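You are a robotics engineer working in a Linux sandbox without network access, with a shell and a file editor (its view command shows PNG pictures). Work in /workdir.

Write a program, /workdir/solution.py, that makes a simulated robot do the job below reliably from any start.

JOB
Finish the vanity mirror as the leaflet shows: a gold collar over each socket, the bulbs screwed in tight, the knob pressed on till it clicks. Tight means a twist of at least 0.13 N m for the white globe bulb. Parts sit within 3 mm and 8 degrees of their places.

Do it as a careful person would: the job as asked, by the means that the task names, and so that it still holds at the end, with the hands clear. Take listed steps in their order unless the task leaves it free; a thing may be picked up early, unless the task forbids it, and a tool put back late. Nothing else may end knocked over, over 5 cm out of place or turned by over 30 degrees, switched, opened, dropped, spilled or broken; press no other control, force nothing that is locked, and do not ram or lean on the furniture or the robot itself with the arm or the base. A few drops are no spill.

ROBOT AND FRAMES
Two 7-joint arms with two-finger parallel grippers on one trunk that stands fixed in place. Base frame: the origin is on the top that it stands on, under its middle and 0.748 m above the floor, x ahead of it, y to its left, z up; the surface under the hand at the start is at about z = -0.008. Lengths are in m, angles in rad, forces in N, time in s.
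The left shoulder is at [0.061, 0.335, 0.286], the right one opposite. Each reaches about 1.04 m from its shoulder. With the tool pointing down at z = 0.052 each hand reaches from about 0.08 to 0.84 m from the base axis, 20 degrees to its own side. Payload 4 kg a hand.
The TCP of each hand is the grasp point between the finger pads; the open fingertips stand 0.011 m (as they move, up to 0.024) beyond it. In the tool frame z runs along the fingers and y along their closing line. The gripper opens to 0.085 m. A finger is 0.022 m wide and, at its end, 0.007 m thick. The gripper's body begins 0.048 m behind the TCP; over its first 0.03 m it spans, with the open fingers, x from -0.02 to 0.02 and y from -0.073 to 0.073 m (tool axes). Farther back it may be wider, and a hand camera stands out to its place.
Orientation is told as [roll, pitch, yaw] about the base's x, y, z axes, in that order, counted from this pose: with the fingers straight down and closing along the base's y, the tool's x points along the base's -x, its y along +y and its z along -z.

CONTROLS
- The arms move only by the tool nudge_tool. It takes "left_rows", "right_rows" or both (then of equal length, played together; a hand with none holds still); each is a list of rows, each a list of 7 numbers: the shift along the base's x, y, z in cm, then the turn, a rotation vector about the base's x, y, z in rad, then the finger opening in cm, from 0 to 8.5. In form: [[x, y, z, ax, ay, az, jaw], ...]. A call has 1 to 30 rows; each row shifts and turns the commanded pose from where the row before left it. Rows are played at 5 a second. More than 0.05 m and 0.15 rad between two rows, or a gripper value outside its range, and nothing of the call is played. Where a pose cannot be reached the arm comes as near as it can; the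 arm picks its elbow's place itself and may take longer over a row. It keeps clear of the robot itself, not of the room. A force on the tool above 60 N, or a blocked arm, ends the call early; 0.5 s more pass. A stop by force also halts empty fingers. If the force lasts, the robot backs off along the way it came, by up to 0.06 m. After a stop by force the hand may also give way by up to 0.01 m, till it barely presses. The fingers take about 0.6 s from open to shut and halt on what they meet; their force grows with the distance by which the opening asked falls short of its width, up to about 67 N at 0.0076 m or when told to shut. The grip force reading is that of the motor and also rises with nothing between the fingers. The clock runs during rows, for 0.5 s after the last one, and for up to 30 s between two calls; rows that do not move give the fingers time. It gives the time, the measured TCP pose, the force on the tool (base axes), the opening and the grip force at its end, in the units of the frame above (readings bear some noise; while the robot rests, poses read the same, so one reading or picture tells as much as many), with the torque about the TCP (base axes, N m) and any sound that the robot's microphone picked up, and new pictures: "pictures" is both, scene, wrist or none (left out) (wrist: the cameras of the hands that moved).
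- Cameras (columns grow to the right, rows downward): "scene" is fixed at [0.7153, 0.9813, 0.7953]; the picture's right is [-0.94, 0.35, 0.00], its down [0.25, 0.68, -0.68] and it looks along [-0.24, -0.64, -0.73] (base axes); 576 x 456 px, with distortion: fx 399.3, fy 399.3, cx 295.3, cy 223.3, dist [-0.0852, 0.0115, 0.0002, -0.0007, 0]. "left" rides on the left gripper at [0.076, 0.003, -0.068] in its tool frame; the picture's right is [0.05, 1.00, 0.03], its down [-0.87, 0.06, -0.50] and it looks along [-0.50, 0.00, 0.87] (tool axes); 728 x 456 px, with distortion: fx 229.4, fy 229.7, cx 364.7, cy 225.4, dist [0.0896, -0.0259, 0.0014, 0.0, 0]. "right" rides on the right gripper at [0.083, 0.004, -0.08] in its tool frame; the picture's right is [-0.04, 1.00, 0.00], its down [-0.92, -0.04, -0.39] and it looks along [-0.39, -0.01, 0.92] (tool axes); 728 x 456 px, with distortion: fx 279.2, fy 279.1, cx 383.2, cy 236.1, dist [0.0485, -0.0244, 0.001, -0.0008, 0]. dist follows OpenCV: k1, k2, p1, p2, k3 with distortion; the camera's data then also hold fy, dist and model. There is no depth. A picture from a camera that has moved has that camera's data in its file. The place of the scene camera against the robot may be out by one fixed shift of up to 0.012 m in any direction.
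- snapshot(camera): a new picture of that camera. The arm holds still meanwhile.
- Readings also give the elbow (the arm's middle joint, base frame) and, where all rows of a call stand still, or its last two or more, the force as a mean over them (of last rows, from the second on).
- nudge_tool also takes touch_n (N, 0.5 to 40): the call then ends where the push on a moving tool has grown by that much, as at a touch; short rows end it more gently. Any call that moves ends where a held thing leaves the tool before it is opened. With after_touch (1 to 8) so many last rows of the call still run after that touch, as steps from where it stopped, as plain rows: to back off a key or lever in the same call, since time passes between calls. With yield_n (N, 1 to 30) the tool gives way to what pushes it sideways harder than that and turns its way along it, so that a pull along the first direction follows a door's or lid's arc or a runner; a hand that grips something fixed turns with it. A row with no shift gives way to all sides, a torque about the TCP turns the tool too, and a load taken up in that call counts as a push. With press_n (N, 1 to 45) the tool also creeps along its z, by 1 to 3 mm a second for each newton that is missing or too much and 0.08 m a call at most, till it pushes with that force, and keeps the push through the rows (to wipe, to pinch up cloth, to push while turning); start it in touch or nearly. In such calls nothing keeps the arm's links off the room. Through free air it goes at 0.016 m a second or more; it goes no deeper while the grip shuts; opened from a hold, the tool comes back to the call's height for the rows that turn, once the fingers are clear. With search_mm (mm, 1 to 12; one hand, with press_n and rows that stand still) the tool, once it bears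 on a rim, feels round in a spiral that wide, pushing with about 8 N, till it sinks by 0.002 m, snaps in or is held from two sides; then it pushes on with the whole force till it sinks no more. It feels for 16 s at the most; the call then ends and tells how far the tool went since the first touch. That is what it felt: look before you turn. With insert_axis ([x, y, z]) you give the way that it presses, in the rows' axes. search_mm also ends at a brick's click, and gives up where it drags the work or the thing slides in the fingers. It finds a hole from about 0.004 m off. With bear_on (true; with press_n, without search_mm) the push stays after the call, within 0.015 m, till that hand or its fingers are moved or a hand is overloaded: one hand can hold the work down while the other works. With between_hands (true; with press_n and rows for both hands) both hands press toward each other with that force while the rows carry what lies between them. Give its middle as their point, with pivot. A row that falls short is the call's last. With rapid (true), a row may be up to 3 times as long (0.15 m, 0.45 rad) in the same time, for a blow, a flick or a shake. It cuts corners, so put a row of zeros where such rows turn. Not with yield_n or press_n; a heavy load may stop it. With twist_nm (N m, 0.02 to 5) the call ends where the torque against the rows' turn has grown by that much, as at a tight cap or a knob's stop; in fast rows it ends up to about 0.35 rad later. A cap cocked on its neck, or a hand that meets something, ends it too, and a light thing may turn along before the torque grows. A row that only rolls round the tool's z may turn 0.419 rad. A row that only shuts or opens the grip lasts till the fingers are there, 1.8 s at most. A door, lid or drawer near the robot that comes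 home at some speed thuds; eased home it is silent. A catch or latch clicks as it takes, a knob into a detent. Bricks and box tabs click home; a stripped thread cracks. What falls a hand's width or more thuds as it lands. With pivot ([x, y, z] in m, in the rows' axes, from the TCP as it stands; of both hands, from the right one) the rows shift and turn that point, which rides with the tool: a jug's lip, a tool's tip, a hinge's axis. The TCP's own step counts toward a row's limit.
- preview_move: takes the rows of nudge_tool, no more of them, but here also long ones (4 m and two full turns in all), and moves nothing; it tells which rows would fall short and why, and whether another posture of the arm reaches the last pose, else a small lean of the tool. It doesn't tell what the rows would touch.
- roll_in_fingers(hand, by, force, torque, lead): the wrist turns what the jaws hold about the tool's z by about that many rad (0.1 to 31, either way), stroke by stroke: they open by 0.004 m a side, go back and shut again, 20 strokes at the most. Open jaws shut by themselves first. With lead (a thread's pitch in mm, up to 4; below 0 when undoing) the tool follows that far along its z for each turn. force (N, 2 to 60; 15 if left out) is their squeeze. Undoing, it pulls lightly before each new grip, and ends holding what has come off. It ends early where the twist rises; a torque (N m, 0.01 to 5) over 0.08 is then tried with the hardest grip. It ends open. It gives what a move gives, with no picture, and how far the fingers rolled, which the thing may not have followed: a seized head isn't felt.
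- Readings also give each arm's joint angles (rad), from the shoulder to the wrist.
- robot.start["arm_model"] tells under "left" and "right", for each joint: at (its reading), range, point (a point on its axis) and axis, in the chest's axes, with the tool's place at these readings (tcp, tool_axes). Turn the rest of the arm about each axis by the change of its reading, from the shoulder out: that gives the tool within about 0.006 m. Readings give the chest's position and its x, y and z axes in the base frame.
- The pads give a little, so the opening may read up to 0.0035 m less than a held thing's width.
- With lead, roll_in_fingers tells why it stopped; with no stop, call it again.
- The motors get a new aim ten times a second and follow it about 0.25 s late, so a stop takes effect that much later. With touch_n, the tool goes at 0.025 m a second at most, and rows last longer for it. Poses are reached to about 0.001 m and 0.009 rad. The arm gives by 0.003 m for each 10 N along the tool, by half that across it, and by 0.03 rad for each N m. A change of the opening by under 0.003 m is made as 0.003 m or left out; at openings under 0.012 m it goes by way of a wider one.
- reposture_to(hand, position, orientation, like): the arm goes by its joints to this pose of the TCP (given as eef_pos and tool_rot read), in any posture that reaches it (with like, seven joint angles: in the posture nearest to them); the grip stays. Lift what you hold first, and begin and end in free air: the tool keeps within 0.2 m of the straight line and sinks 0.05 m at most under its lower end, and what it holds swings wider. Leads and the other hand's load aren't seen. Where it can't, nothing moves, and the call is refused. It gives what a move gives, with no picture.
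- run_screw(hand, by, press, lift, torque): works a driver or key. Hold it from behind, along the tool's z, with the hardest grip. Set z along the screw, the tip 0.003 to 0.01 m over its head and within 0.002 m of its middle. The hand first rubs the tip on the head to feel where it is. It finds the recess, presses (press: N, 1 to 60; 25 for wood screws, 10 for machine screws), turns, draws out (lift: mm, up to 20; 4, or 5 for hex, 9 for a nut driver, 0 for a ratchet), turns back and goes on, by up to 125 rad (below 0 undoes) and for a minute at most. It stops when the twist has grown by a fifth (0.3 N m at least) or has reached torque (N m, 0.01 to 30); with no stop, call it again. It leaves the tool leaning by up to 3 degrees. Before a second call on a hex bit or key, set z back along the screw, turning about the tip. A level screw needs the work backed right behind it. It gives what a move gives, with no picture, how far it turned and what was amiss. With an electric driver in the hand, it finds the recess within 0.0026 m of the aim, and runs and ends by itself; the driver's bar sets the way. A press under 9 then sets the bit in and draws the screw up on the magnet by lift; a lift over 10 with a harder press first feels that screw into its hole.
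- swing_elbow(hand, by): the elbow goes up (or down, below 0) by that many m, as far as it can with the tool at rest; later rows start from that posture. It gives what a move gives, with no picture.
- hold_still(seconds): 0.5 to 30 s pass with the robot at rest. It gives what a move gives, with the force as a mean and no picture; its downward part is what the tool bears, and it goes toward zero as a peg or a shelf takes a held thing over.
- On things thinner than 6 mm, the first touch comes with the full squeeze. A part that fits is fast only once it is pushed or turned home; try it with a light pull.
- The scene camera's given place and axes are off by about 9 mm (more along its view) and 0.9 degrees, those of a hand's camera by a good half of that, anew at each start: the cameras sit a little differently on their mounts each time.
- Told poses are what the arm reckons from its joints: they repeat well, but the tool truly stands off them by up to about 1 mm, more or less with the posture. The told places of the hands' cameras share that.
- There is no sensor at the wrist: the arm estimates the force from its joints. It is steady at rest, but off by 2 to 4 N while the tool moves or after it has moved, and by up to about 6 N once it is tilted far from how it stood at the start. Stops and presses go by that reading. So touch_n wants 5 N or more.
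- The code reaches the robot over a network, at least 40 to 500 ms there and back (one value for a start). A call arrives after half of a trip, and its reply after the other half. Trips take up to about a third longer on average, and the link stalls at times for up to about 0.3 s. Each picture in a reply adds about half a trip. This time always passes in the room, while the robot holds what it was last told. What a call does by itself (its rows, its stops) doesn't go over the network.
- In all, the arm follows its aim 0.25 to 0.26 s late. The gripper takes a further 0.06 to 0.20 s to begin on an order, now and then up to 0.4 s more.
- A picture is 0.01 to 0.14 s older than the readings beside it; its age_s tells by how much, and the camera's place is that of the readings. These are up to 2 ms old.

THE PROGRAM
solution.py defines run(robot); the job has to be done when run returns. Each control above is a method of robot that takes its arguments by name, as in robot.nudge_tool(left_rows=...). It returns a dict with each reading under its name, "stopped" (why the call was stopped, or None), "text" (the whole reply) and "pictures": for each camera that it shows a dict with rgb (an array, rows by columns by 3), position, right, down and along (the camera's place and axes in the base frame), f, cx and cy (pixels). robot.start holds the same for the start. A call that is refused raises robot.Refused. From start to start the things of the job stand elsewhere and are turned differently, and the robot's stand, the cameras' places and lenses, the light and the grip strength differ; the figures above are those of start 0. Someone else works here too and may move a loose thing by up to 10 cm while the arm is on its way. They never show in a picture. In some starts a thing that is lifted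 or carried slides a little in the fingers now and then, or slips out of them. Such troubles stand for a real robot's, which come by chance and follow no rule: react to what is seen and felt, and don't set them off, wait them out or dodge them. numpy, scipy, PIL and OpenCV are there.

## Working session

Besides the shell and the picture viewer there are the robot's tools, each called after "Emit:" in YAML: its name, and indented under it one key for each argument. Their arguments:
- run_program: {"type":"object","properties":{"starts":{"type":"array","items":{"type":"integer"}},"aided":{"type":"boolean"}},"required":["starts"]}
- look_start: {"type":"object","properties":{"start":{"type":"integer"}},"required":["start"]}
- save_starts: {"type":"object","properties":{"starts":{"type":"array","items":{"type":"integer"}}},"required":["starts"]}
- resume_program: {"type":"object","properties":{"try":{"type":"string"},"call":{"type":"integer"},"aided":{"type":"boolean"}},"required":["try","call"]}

Start 0 reads:
time_s: 0.0
left_eef_pos: [0.4352, 0.5056, 0.2746]
left_tool_rot: [0.002, -0.002, -0.001]
left_force: [0.0, 0.0, 0.0]
left_ft_torque: [0.0, 0.0, 0.0]
left_gripper_width: 0.0851
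left_gripper_force: 0.1
left_joint angles: [0.117, 0.328, 0.757, 1.651, -0.236, 1.255, -2.452]
left_elbow: [0.2001, 0.321, 0.683]
right_eef_pos: [0.3648, -0.258, 0.2447]
right_tool_rot: [0.0, -0.003, 0.002]
right_force: [0.0, 0.0, 0.0]
right_ft_torque: [0.0, 0.0, 0.0]
right_gripper_width: 0.0851
right_gripper_force: 0.0
right_joint angles: [-1.803, -0.552, -1.454, 1.958, -0.571, 1.299, -2.602]
right_elbow: [0.1009, -0.108, 0.641]
chest position: [0.0001, -0.0001, 0.2858]
chest axes: [[1.0, 0.0, 0.0], [0.0, 1.0, 0.0], [0.0, 0.0, 1.0]]
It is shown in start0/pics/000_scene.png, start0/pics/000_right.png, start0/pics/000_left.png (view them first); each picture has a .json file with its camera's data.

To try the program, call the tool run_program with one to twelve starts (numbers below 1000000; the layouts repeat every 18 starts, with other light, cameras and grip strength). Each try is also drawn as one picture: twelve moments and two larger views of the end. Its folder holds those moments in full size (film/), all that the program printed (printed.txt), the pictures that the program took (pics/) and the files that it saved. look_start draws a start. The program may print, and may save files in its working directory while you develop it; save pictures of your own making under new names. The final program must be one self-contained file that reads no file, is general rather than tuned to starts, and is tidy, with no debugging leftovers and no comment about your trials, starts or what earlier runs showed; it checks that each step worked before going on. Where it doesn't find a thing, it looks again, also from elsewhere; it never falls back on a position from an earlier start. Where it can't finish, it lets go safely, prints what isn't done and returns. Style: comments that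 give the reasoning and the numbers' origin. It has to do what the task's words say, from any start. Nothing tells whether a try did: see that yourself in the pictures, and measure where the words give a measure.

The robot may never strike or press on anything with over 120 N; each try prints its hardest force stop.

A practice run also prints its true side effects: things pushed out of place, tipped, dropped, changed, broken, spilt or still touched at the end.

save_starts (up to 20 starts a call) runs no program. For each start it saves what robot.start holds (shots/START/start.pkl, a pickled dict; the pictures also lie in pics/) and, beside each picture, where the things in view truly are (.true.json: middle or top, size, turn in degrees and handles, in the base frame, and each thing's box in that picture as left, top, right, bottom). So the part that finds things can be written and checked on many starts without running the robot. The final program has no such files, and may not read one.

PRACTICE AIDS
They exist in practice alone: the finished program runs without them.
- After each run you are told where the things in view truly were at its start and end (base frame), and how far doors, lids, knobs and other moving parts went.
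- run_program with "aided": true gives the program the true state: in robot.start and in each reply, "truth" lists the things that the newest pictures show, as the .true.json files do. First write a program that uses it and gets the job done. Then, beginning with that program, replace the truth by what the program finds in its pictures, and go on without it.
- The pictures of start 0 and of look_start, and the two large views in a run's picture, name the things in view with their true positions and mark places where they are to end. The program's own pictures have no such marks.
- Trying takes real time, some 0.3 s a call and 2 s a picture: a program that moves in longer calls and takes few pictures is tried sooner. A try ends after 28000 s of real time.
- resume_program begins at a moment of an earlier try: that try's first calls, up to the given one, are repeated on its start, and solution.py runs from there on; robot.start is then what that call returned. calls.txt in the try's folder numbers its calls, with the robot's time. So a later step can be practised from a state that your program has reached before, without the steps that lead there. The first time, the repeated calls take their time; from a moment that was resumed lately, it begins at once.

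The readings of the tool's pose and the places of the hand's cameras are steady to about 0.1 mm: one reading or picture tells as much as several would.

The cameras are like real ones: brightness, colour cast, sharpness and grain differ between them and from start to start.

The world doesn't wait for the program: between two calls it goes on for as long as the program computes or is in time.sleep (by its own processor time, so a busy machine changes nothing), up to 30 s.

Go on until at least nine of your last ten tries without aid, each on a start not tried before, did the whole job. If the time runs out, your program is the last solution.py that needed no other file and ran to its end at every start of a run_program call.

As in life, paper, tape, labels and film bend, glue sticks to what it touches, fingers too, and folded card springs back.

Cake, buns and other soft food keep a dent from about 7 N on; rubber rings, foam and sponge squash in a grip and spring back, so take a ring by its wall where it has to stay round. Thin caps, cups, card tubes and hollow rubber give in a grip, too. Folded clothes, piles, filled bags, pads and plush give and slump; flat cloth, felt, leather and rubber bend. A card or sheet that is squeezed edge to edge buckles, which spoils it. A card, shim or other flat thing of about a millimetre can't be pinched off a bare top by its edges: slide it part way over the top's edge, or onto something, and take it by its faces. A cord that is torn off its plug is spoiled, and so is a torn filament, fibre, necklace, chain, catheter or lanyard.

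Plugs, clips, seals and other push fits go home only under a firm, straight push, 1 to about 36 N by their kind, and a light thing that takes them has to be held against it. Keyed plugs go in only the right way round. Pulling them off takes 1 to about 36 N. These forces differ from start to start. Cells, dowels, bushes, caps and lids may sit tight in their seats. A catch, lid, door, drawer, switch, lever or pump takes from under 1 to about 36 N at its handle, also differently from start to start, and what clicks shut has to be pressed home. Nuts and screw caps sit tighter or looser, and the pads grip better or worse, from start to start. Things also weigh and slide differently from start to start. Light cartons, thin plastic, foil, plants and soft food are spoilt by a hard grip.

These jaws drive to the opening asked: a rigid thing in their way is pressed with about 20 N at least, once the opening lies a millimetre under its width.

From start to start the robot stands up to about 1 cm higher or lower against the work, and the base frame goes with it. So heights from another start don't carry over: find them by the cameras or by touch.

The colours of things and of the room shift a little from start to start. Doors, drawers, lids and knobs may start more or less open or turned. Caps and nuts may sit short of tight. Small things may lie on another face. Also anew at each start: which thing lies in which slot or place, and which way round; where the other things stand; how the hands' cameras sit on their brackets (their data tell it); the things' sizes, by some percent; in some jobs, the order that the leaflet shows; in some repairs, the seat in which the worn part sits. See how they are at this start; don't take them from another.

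```bash
cd /workdir; ls -laR . | head -50; cat start0/pics/*.json; nproc; free -g; python3 -c "import cv2, scipy, numpy; print(cv2.__version__, scipy.__version__, numpy.__version__)"; pip list 2>/dev/null
```

```text
.:
total 16
drwxr-xr-x  4 agent agent 4096 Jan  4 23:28 .
drwxr-xr-x 22 root  root  4096 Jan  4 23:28 ..
drwxr-xr-x  2 agent agent 4096 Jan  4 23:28 pics
drwxr-xr-x  3 agent agent 4096 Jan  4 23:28 start0

./pics:
total 8
drwxr-xr-x 2 agent agent 4096 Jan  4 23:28 .
drwxr-xr-x 4 agent agent 4096 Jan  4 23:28 ..

./start0:
total 12
drwxr-xr-x 3 agent agent 4096 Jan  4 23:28 .
drwxr-xr-x 4 agent agent 4096 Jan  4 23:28 ..
drwxr-xr-x 2 agent agent 4096 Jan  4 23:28 pics

./start0/pics:
total 1336
drwxr-xr-x 2 agent agent   4096 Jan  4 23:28 .
drwxr-xr-x 3 agent agent   4096 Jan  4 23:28 ..
-rw-r--r-- 1 agent agent    275 Jan  1  1970 000_left.json
-rw-r--r-- 1 agent agent 519276 Jan  1  1970 000_left.png
-rw-r--r-- 1 agent agent    279 Jan  1  1970 000_right.json
-rw-r--r-- 1 agent agent 438060 Jan  1  1970 000_right.png
-rw-r--r-- 1 agent agent    276 Jan  1  1970 000_scene.json
-rw-r--r-- 1 agent agent 386531 Jan  1  1970 000_scene.png
{"position": [0.3585, 0.5102, 0.3429], "right": [-0.0443, 0.9986, -0.0317], "down": [0.8662, 0.0542, 0.4967], "along": [0.4977, -0.0055, -0.8673], "f": 229.4, "cx": 364.7, "cy": 225.4, "fy": 229.7, "dist": [0.0896, -0.0259, 0.0014, 0.0, 0], "model": "radial", "age_s": 0.042}{"position": [0.2803, -0.2549, 0.3247], "right": [0.0356, 0.9994, -0.0005], "down": [0.9199, -0.0326, 0.3907], "along": [0.3904, -0.0144, -0.9205], "f": 279.2, "cx": 383.2, "cy": 236.1, "fy": 279.1, "dist": [0.0485, -0.0244, 0.001, -0.0008, 0], "model": "radial", "age_s": 0.037}{"position": [0.7153, 0.9813, 0.7953], "right": [-0.9374, 0.3482, 0.0], "down":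 [0.2537, 0.6831, -0.6849], "along": [-0.2385, -0.642, -0.7287], "f": 399.3, "cx": 295.3, "cy": 223.3, "fy": 399.3, "dist": [-0.0852, 0.0115, 0.0002, -0.0007, 0], "model": "radial", "age_s": 0.025}2
               total        used        free      shared  buff/cache   available
Mem:               3           0           3           0           0           3
Swap:              0           0           0
4.12.0 1.16.1 2.3.5
```

View /workdir/start0/pics/000_scene.png

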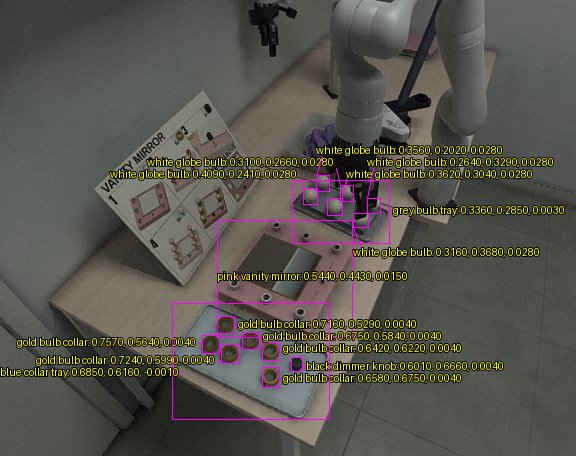

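View /workdir/start0/pics/000_right.png

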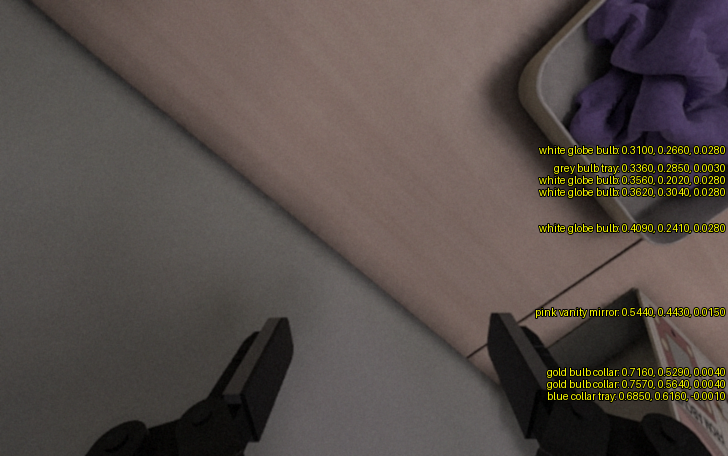

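View /workdir/start0/pics/000_left.png

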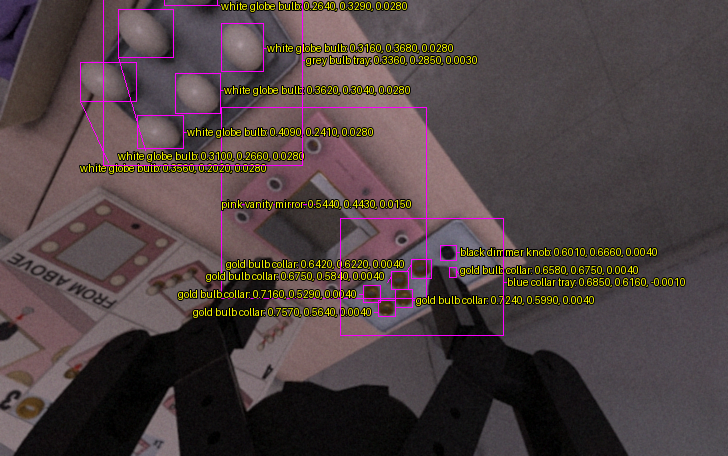

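Emit:
save_starts:
  starts: [0,1,2,3,4,5,6,7,8,9,10,11,12,13,14,15,16,17]

```text
shots/0: start.pkl, pics/000_scene.true.json, pics/000_right.true.json, pics/000_left.true.json
shots/1: start.pkl, pics/000_scene.true.json, pics/000_right.true.json, pics/000_left.true.json
shots/2: start.pkl, pics/000_scene.true.json, pics/000_right.true.json, pics/000_left.true.json
shots/3: start.pkl, pics/000_scene.true.json, pics/000_right.true.json, pics/000_left.true.json
shots/4: start.pkl, pics/000_scene.true.json, pics/000_right.true.json, pics/000_left.true.json
shots/5: start.pkl, pics/000_scene.true.json, pics/000_right.true.json, pics/000_left.true.json
shots/6: start.pkl, pics/000_scene.true.json, pics/000_right.true.json, pics/000_left.true.json
shots/7: start.pkl, pics/000_scene.true.json, pics/000_right.true.json, pics/000_left.true.json
shots/8: start.pkl, pics/000_scene.true.json, pics/000_right.true.json, pics/000_left.true.json
shots/9: start.pkl, pics/000_scene.true.json, pics/000_right.true.json, pics/000_left.true.json
shots/10: start.pkl, pics/000_scene.true.json, pics/000_right.true.json, pics/000_left.true.json
shots/11: start.pkl, pics/000_scene.true.json, pics/000_right.true.json, pics/000_left.true.json
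shots/12: start.pkl, pics/000_scene.true.json, pics/000_right.true.json, pics/000_left.true.json
shots/13: start.pkl, pics/000_scene.true.json, pics/000_right.true.json, pics/000_left.true.json
shots/14: start.pkl, pics/000_scene.true.json, pics/000_right.true.json, pics/000_left.true.json
shots/15: start.pkl, pics/000_scene.true.json, pics/000_right.true.json, pics/000_left.true.json
shots/16: start.pkl, pics/000_scene.true.json, pics/000_right.true.json, pics/000_left.true.json
shots/17: start.pkl, pics/000_scene.true.json, pics/000_right.true.json, pics/000_left.true.json
```

```bash
cd /workdir; ls shots/0 shots/0/pics; cat shots/0/pics/000_scene.true.json; echo; python3 -c "
import pickle,numpy as np
s=pickle.load(open('shots/0/start.pkl','rb'))
for k,v in s.items():
    if k=='pictures':
        for c,p in v.items(): print(c,{a:(b.shape if a=='rgb' else b) for a,b in p.items()})
    else: print(k,':',v)
"
```

```text
shots/0:
pics
start.pkl

shots/0/pics:
000_left.json
000_left.png
000_left.true.json
000_right.json
000_right.png
000_right.true.json
000_scene.json
000_scene.png
000_scene.true.json
{"time_s": 0.0, "things": [{"name": "pink vanity mirror", "centre": [0.544, 0.443, 0.015], "size": [0.255, 0.236, 0.045], "yaw": -136.0, "tilt": 0, "foot_top_z": [-0.008, 0.038], "box": [217, 220, 352, 337]}, {"name": "gold bulb collar", "centre": [0.658, 0.675, 0.004], "size": [0.035, 0.035, 0.016], "yaw": -64.0, "tilt": 0, "foot_top_z": [-0.004, 0.012], "box": [262, 367, 279, 387]}, {"name": "gold bulb collar", "centre": [0.724, 0.599, 0.004], "size": [0.035, 0.035, 0.016], "yaw": 96.0, "tilt": 0, "foot_top_z": [-0.004, 0.012], "box": [221, 344, 239, 363]}, {"name": "gold bulb collar", "centre": [0.757, 0.564, 0.004], "size": [0.035, 0.035, 0.016], "yaw": -8.0, "tilt":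 0, "foot_top_z": [-0.004, 0.012], "box": [202, 335, 219, 353]}, {"name": "gold bulb collar", "centre": [0.642, 0.622, 0.004], "size": [0.035, 0.035, 0.016], "yaw": 139.0, "tilt": 0, "foot_top_z": [-0.004, 0.012], "box": [262, 342, 279, 360]}, {"name": "gold bulb collar", "centre": [0.675, 0.584, 0.004], "size": [0.035, 0.035, 0.016], "yaw": 72.0, "tilt": 0, "foot_top_z": [-0.004, 0.012], "box": [242, 332, 259, 349]}, {"name": "gold bulb collar", "centre": [0.716, 0.529, 0.004], "size": [0.035, 0.035, 0.016], "yaw": -154.0, "tilt": 0, "foot_top_z": [-0.004, 0.012], "box": [217, 316, 234, 333]}, {"name": "white globe bulb", "centre": [0.316, 0.368, 0.028], "size": [0.039, 0.039, 0.061], "yaw": 157.0, "tilt": 0, "foot_top_z": [-0.002, 0.059], "box": [353, 213, 368, 227]}, {"name": "white globe bulb", "centre": [0.362, 0.304, 0.028], "size": [0.039, 0.039, 0.061], "yaw": 79.0, "tilt": 0, "foot_top_z": [-0.002, 0.059], "box": [327, 198, 342, 215]}, {"name": "white globe bulb", "centre": [0.409, 0.241, 0.028], "size": [0.039, 0.039, 0.061], "yaw": 38.0, "tilt": 0, "foot_top_z": [-0.002, 0.059], "box": [303, 188, 317, 204]}, {"name": "white globe bulb", "centre": [0.264, 0.329, 0.028], "size": [0.039, 0.039, 0.061], "yaw": -88.0, "tilt": 0, "foot_top_z": [-0.002, 0.059], "box": [367, 198, 380, 213]}, {"name": "white globe bulb", "centre": [0.31, 0.266, 0.028], "size": [0.039, 0.039, 0.061], "yaw": 144.0, "tilt": 0, "foot_top_z": [-0.002, 0.059], "box": [340, 185, 353, 201]}, {"name": "white globe bulb", "centre": [0.356, 0.202, 0.028], "size": [0.039, 0.039, 0.061], "yaw": -105.0, "tilt": 0, "foot_top_z": [-0.002, 0.059], "box": [316, 175, 329, 191]}, {"name": "black dimmer knob", "centre": [0.601, 0.666, 0.004], "size": [0.024, 0.024, 0.017], "yaw": 90.0, "tilt": 0, "foot_top_z":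 [-0.004, 0.013], "box": [291, 357, 302, 371]}, {"name": "grey bulb tray", "centre": [0.336, 0.285, 0.003], "size": [0.133, 0.246, 0.022], "yaw": -144.0, "tilt": 0, "foot_top_z": [-0.008, 0.014], "box": [292, 180, 389, 243]}, {"name": "blue collar tray", "centre": [0.685, 0.616, -0.001], "size": [0.146, 0.302, 0.012], "yaw": -134.0, "tilt": 0, "foot_top_z": [-0.008, 0.005], "box": [172, 303, 329, 419]}]}
stopped : None
text : time_s: 0.0
left_eef_pos: [0.4352, 0.5056, 0.2746]
left_tool_rot: [0.002, -0.002, -0.001]
left_force: [0.0, 0.0, 0.0]
left_ft_torque: [0.0, 0.0, 0.0]
left_gripper_width: 0.0851
left_gripper_force: 0.1
left_joint angles: [0.117, 0.328, 0.757, 1.651, -0.236, 1.255, -2.452]
left_elbow: [0.2001, 0.321, 0.683]
right_eef_pos: [0.3648, -0.258, 0.2447]
right_tool_rot: [0.0, -0.003, 0.002]
right_force: [0.0, 0.0, 0.0]
right_ft_torque: [0.0, 0.0, 0.0]
right_gripper_width: 0.0851
right_gripper_force: 0.0
right_joint angles: [-1.803, -0.552, -1.454, 1.958, -0.571, 1.299, -2.602]
right_elbow: [0.1009, -0.108, 0.641]
chest position: [0.0001, -0.0001, 0.2858]
chest axes: [[1.0, 0.0, 0.0], [0.0, 1.0, 0.0], [0.0, 0.0, 1.0]]
time_s : 0.0
left_eef_pos : [0.4352, 0.5056, 0.2746]
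left_tool_rot : [0.002, -0.002, -0.001]
left_force : [0.0, 0.0, 0.0]
left_ft_torque : [0.0, 0.0, 0.0]
left_gripper_width : 0.0851
left_gripper_force : 0.1
left_joint angles : [0.117, 0.328, 0.757, 1.651, -0.236, 1.255, -2.452]
left_elbow : [0.2001, 0.321, 0.683]
right_eef_pos : [0.3648, -0.258, 0.2447]
right_tool_rot : [0.0, -0.003, 0.002]
right_force : [0.0, 0.0, 0.0]
right_ft_torque : [0.0, 0.0, 0.0]
right_gripper_width : 0.0851
right_gripper_force : 0.0
right_joint angles : [-1.803, -0.552, -1.454, 1.958, -0.571, 1.299, -2.602]
right_elbow : [0.1009, -0.108, 0.641]
chest position : [0.0001, -0.0001, 0.2858]
chest axes : [[1.0, 0.0, 0.0], [0.0, 1.0, 0.0], [0.0, 0.0, 1.0]]
scene {'position': array([0.7153, 0.9813, 0.7953]), 'right': array([-0.9374,  0.3482,  0.    ]), 'down': array([ 0.2537,  0.6831, -0.6849]), 'along': array([-0.2385, -0.642 , -0.7287]), 'f': 399.3, 'cx': 295.3, 'cy': 223.3, 'fy': 399.3, 'dist': array([-0.0852,  0.0115,  0.0002, -0.0007,  0.    ]), 'model': 'radial', 'age_s': 0.025, 'rgb': (456, 576, 3)}
right {'position': array([ 0.2803, -0.2549,  0.3247]), 'right': array([ 3.560e-02,  9.994e-01, -5.000e-04]), 'down': array([ 0.9199, -0.0326,  0.3907]), 'along': array([ 0.3904, -0.0144, -0.9205]), 'f': 279.2, 'cx': 383.2, 'cy': 236.1, 'fy': 279.1, 'dist': array([ 0.0485, -0.0244,  0.001 , -0.0008,  0.    ]), 'model': 'radial', 'age_s': 0.037, 'rgb': (456, 728, 3)}
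left {'position': array([0.3585, 0.5102, 0.3429]), 'right': array([-0.0443,  0.9986, -0.0317]), 'down': array([0.8662, 0.0542, 0.4967]), 'along': array([ 0.4977, -0.0055, -0.8673]), 'f': 229.4, 'cx': 364.7, 'cy': 225.4, 'fy': 229.7, 'dist': array([ 0.0896, -0.0259,  0.0014,  0.    ,  0.    ]), 'model': 'radial', 'age_s': 0.042, 'rgb': (456, 728, 3)}
arm_model : {'left': {'at': [0.11606, 0.32865, 0.7573, 1.65021, -0.23579, 1.25472, -2.45254], 'range': [[-3.05433, 3.05433], [-2.19911, 2.19911], [-3.05433, 3.05433], [0.03491, 2.53073], [-3.05433, 3.05433], [-2.04204, 2.04204], [-3.05433, 3.05433]], 'point': [[0.06, 0.33, -0.1283], [0.0606, 0.3353, 0.0], [0.1288, 0.3338, 0.1992], [0.1998, 0.3209, 0.3969], [0.3566, 0.4416, 0.3311], [0.4345, 0.5054, 0.2983], [0.435, 0.5055, 0.1309]], 'axis': [[0.0, 0.0, -1.0], [0.1158, 0.9933, 0.0], [0.3206, -0.0374, 0.9465], [-0.5617, 0.7971, 0.2217], [0.7349, 0.6038, -0.3089], [-0.6349, 0.7726, -0.0004], [0.0018, 0.001, -1.0]], 'slides': [False, False, False, False, False, False, False], 'tcp': [0.4352, 0.5056, -0.0112], 'tool_axes': [[-1.0, 0.0011, -0.0018], [0.0011, 1.0, 0.001], [0.0018, 0.001, -1.0]]}, 'right': {'at': [-1.80345, -0.55117, -1.45403, 1.95843, -0.57125, 1.29905, -2.60194], 'range': [[-3.05433, 3.05433], [-2.19911, 2.19911], [-3.05433, 3.05433], [0.03491, 2.53073], [-3.05433, 3.05433], [-2.04204, 2.04204], [-3.05433, 3.05433]], 'point': [[0.06, -0.33, -0.1283], [0.0548, -0.3288, 0.0], [0.074, -0.2201, 0.1793], [0.1013, -0.1078, 0.3552], [0.2758, -0.2057, 0.2965], [0.3636, -0.2579, 0.2684], [0.3643, -0.2578, 0.1009]], 'axis': [[0.0, 0.0, 1.0], [0.9731, -0.2305, 0.0], [-0.1207, -0.5096, -0.8519], [0.3084, 0.7965, -0.5201], [-0.8279, 0.494, 0.2655], [0.5127, 0.8586, 0.0013], [-0.0033, 0.0004, 1.0]], 'slides': [False, False, False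, False, False, False, False], 'tcp': [0.3648, -0.2579, -0.0411], 'tool_axes': [[-1.0, -0.0013, -0.0033], [-0.0013, 1.0, -0.0004], [0.0033, -0.0004, -1.0]]}}
```

```bash
cd /workdir; mkdir -p v; python3 -c "
from PIL import Image
for part in range(2):
  W=Image.new('RGB',(576*3,456*3))
  for i in range(9):
    W.paste(Image.open(f'shots/{i+9*part}/pics/000_scene.png'),(576*(i%3),456*(i//3)))
  W.save(f'v/scenes{part}.png')
"
```

```text
(no output)
```

View /workdir/v/scenes0.png

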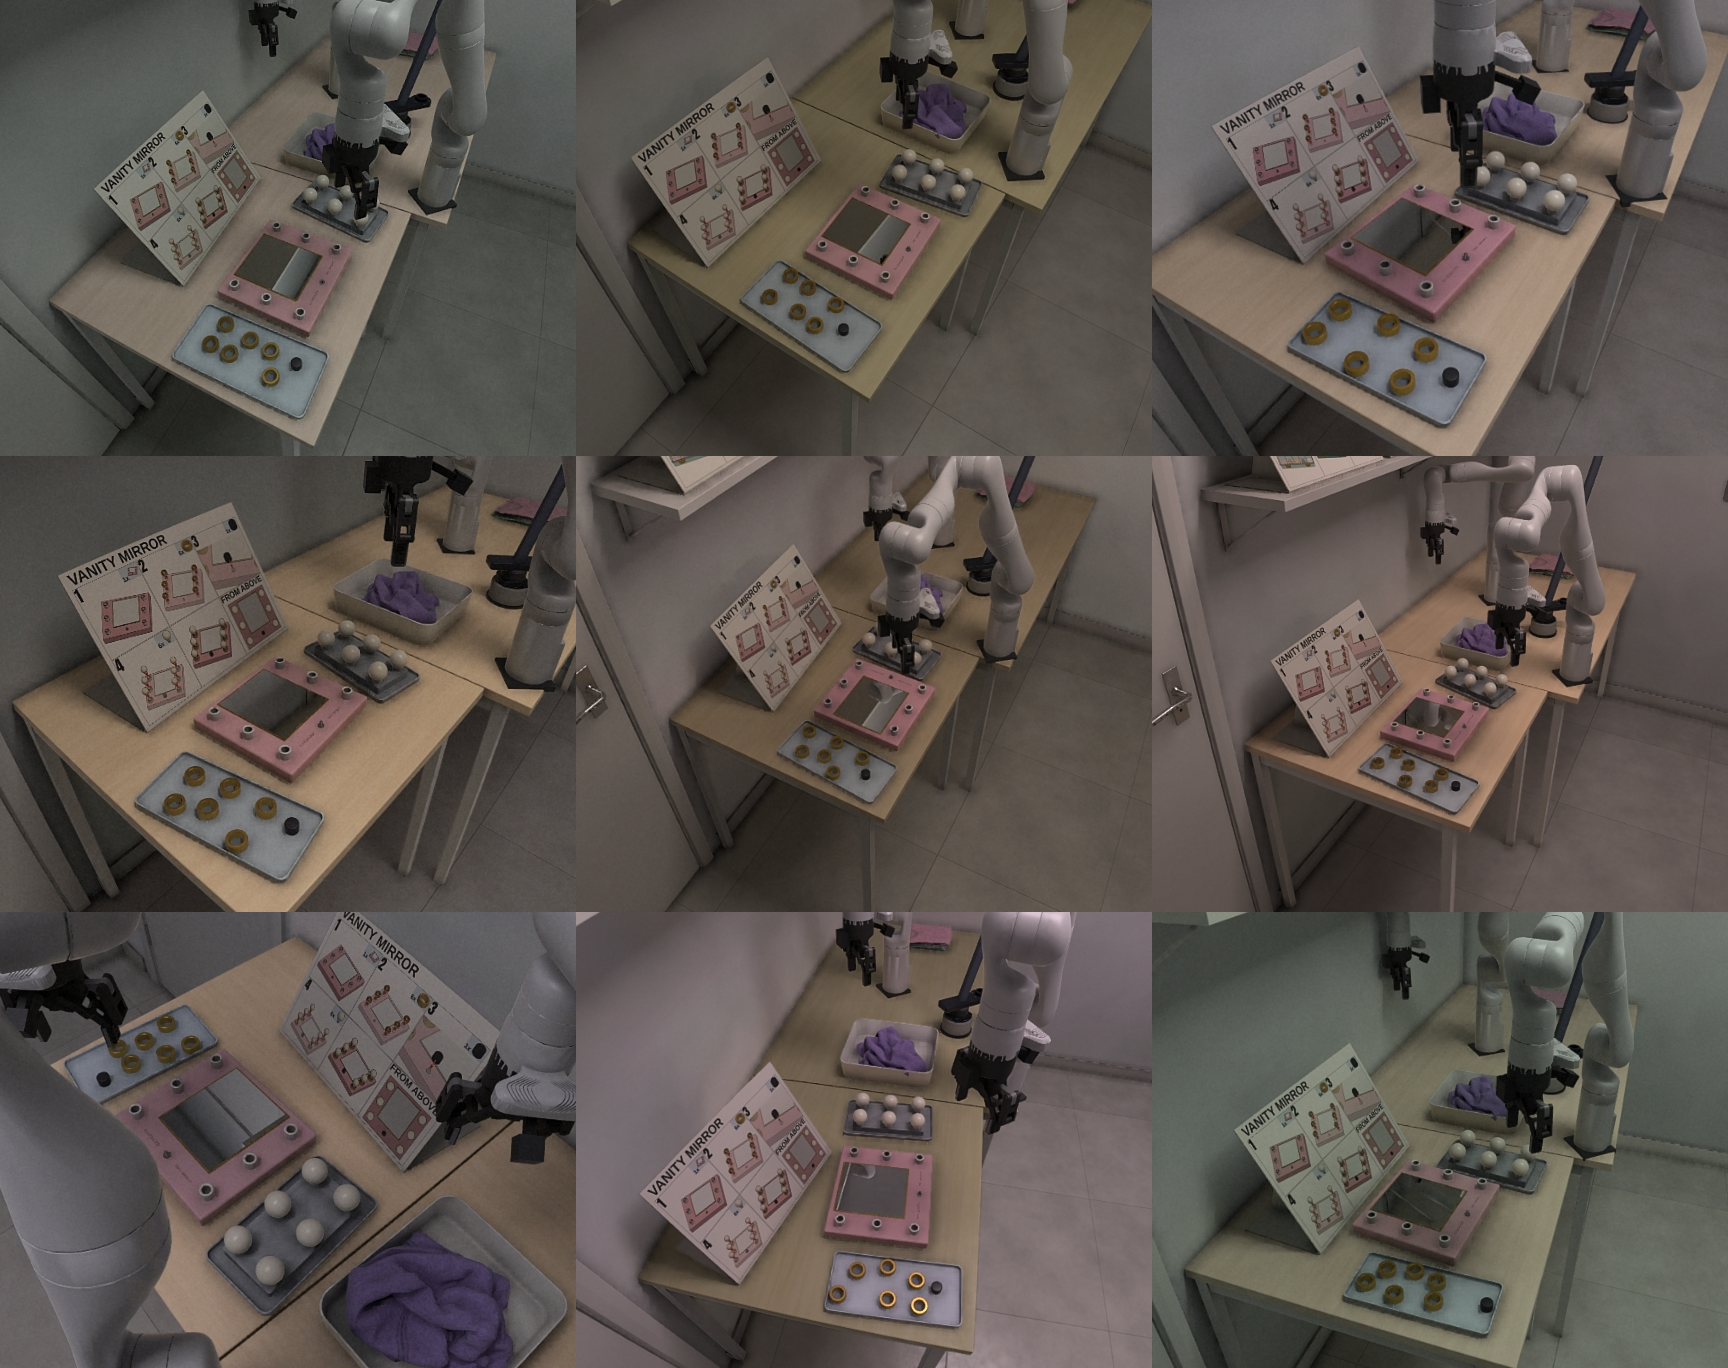

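View /workdir/v/scenes1.png

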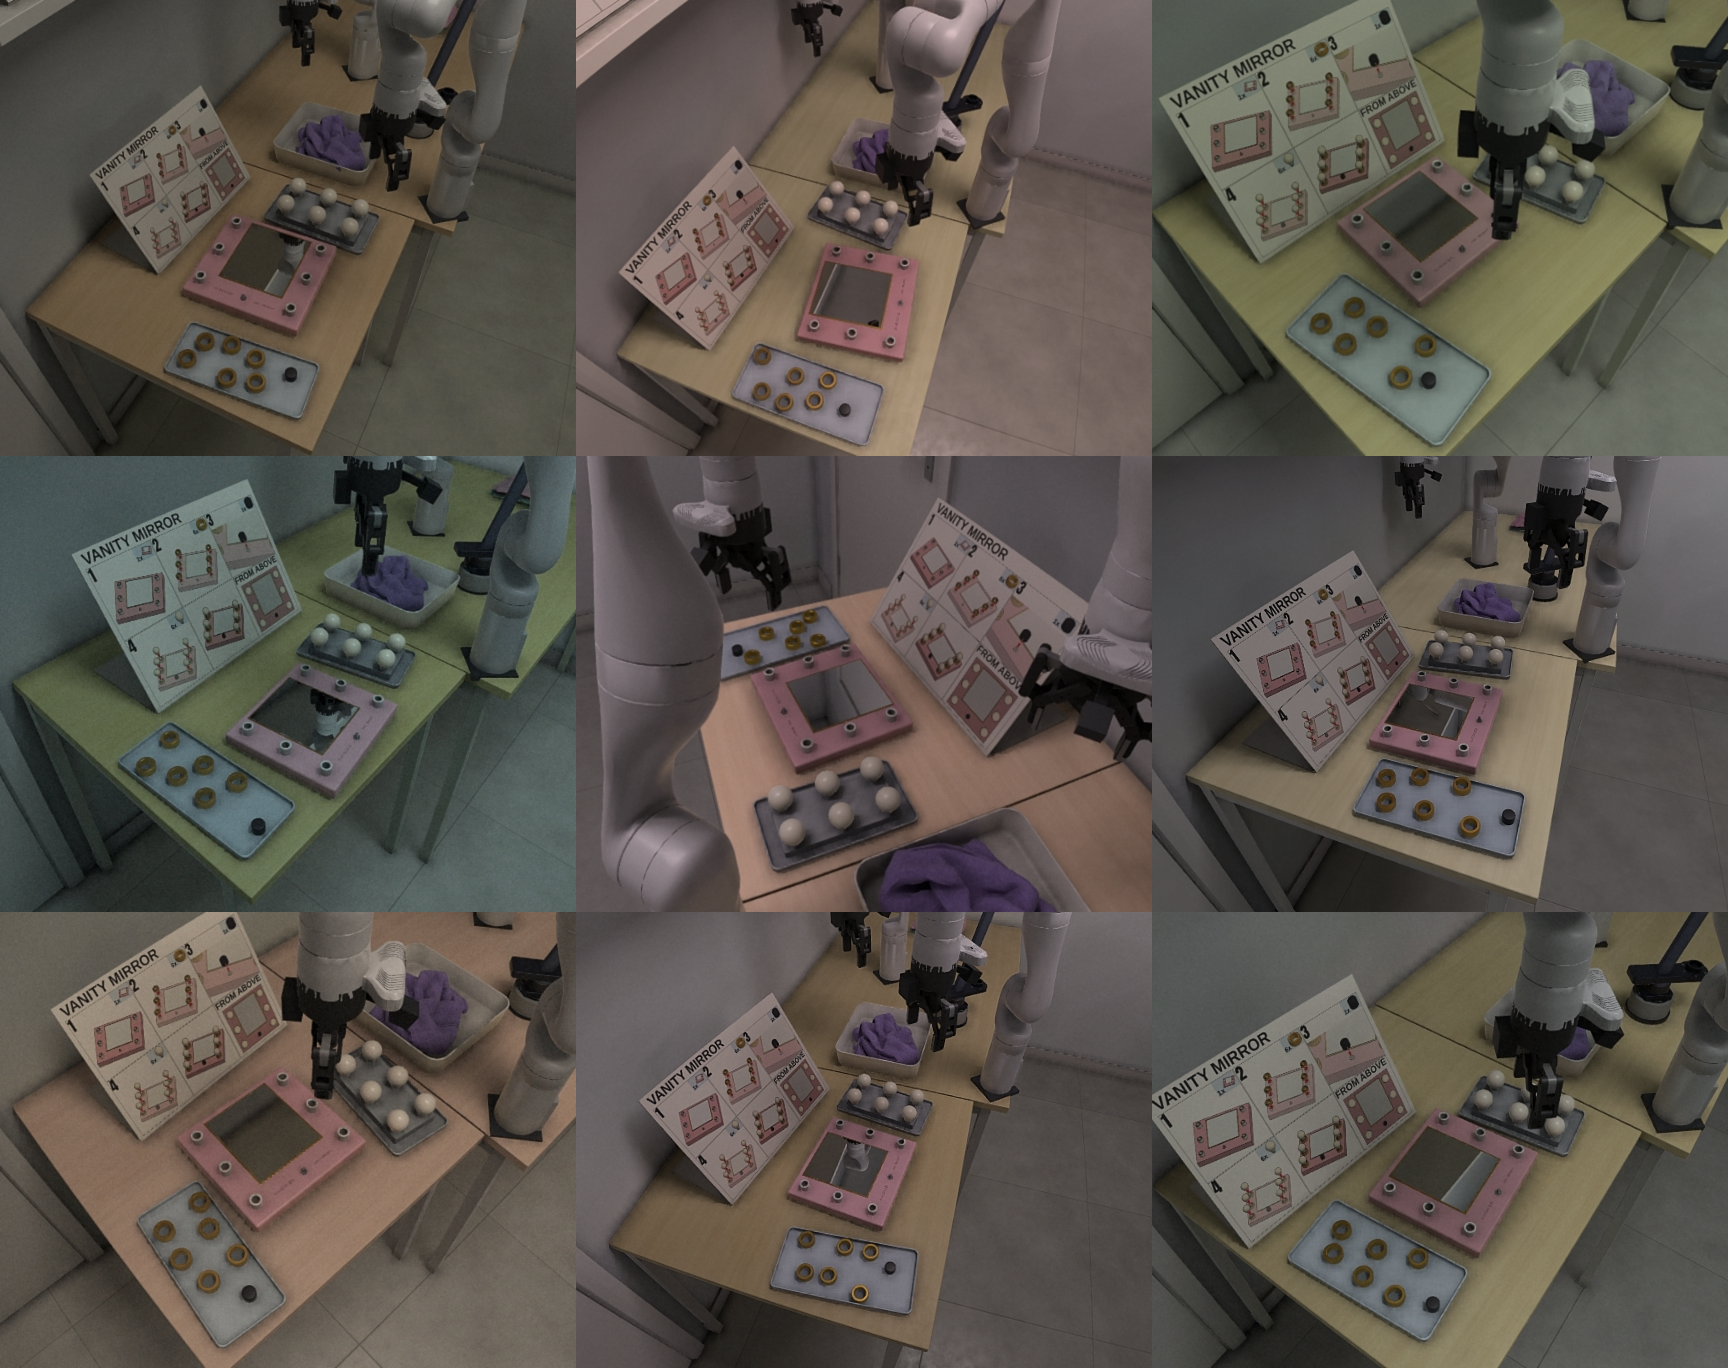

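```bash
cd /workdir; python3 -c "
from PIL import Image
im=Image.open('shots/11/pics/000_scene.png').crop((0,0,310,270)).resize((1240,1080),Image.LANCZOS).point(lambda v:min(255,int(v*1.7)))
im.save('v/a.png')
W=Image.new('RGB',(728*2,456*3))
for i in range(6):
    W.paste(Image.open(f'shots/{i+1}/pics/000_left.png'),(728*(i%2),456*(i//2)))
W.save('v/b.png')
import json,pickle,numpy as np
for i in range(18):
    s=pickle.load(open(f'shots/{i}/start.pkl','rb'))
    t=json.load(open(f'shots/{i}/pics/000_scene.true.json'))['things']
    print(i,s['left_eef_pos'],s['left_tool_rot'],s['right_eef_pos'],s['left_joint angles'])
    seen=set()
    for x in t:
        if x['name'] in seen: continue
        seen.add(x['name'])
        print('    ',x['name'],x['centre'],x['size'],x['yaw'],x['tilt'],x['foot_top_z'],sum(y['name']==x['name'] for y in t))
"
```

```text
0 [0.4352, 0.5056, 0.2746] [0.002, -0.002, -0.001] [0.3648, -0.258, 0.2447] [0.117, 0.328, 0.757, 1.651, -0.236, 1.255, -2.452]
     pink vanity mirror [0.544, 0.443, 0.015] [0.255, 0.236, 0.045] -136.0 0 [-0.008, 0.038] 1
     gold bulb collar [0.658, 0.675, 0.004] [0.035, 0.035, 0.016] -64.0 0 [-0.004, 0.012] 6
     white globe bulb [0.316, 0.368, 0.028] [0.039, 0.039, 0.061] 157.0 0 [-0.002, 0.059] 6
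     black dimmer knob [0.601, 0.666, 0.004] [0.024, 0.024, 0.017] 90.0 0 [-0.004, 0.013] 1
     grey bulb tray [0.336, 0.285, 0.003] [0.133, 0.246, 0.022] -144.0 0 [-0.008, 0.014] 1
     blue collar tray [0.685, 0.616, -0.001] [0.146, 0.302, 0.012] -134.0 0 [-0.008, 0.005] 1
1 [0.4274, 0.458, 0.3146] [-0.002, 0.0, 0.0] [0.364, -0.2576, 0.2441] [0.499, 0.304, 1.124, 1.634, -0.281, 1.381, -2.482]
     pink vanity mirror [0.489, 0.549, 0.012] [0.252, 0.233, 0.045] -126.0 0 [-0.01, 0.035] 1
     gold bulb collar [0.641, 0.771, 0.002] [0.035, 0.035, 0.016] -60.0 0 [-0.006, 0.009] 6
     white globe bulb [0.272, 0.451, 0.026] [0.039, 0.039, 0.06] 69.0 0 [-0.005, 0.056] 6
     black dimmer knob [0.582, 0.786, 0.002] [0.023, 0.023, 0.016] 102.0 0 [-0.006, 0.01] 1
     grey bulb tray [0.322, 0.384, 0.001] [0.131, 0.242, 0.021] -121.0 0 [-0.01, 0.011] 1
2 [0.4854, 0.5756, 0.2562] [0.002, -0.002, -0.001] [0.3745, 0.0414, 0.3048] [-0.192, 0.497, 0.536, 1.422, -0.257, 1.29, -2.393]
     pink vanity mirror [0.538, 0.468, 0.022] [0.263, 0.242, 0.046] -133.0 0 [-0.001, 0.045] 1
     gold bulb collar [0.595, 0.751, 0.011] [0.036, 0.036, 0.016] 81.0 0 [0.003, 0.019] 6
     white globe bulb [0.28, 0.416, 0.036] [0.04, 0.04, 0.063] 127.0 0 [0.005, 0.068] 6
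     black dimmer knob [0.527, 0.753, 0.011] [0.024, 0.024, 0.017] -62.0 0 [0.003, 0.02] 1Traceback (most recent call last):
  File "<string>", line 18, in <module>
    print('    ',x['name'],x['centre'],x['size'],x['yaw'],x['tilt'],x['foot_top_z'],sum(y['name']==x['name'] for y in t))
                                       ~^^^^^^^^
KeyError: 'size'
```

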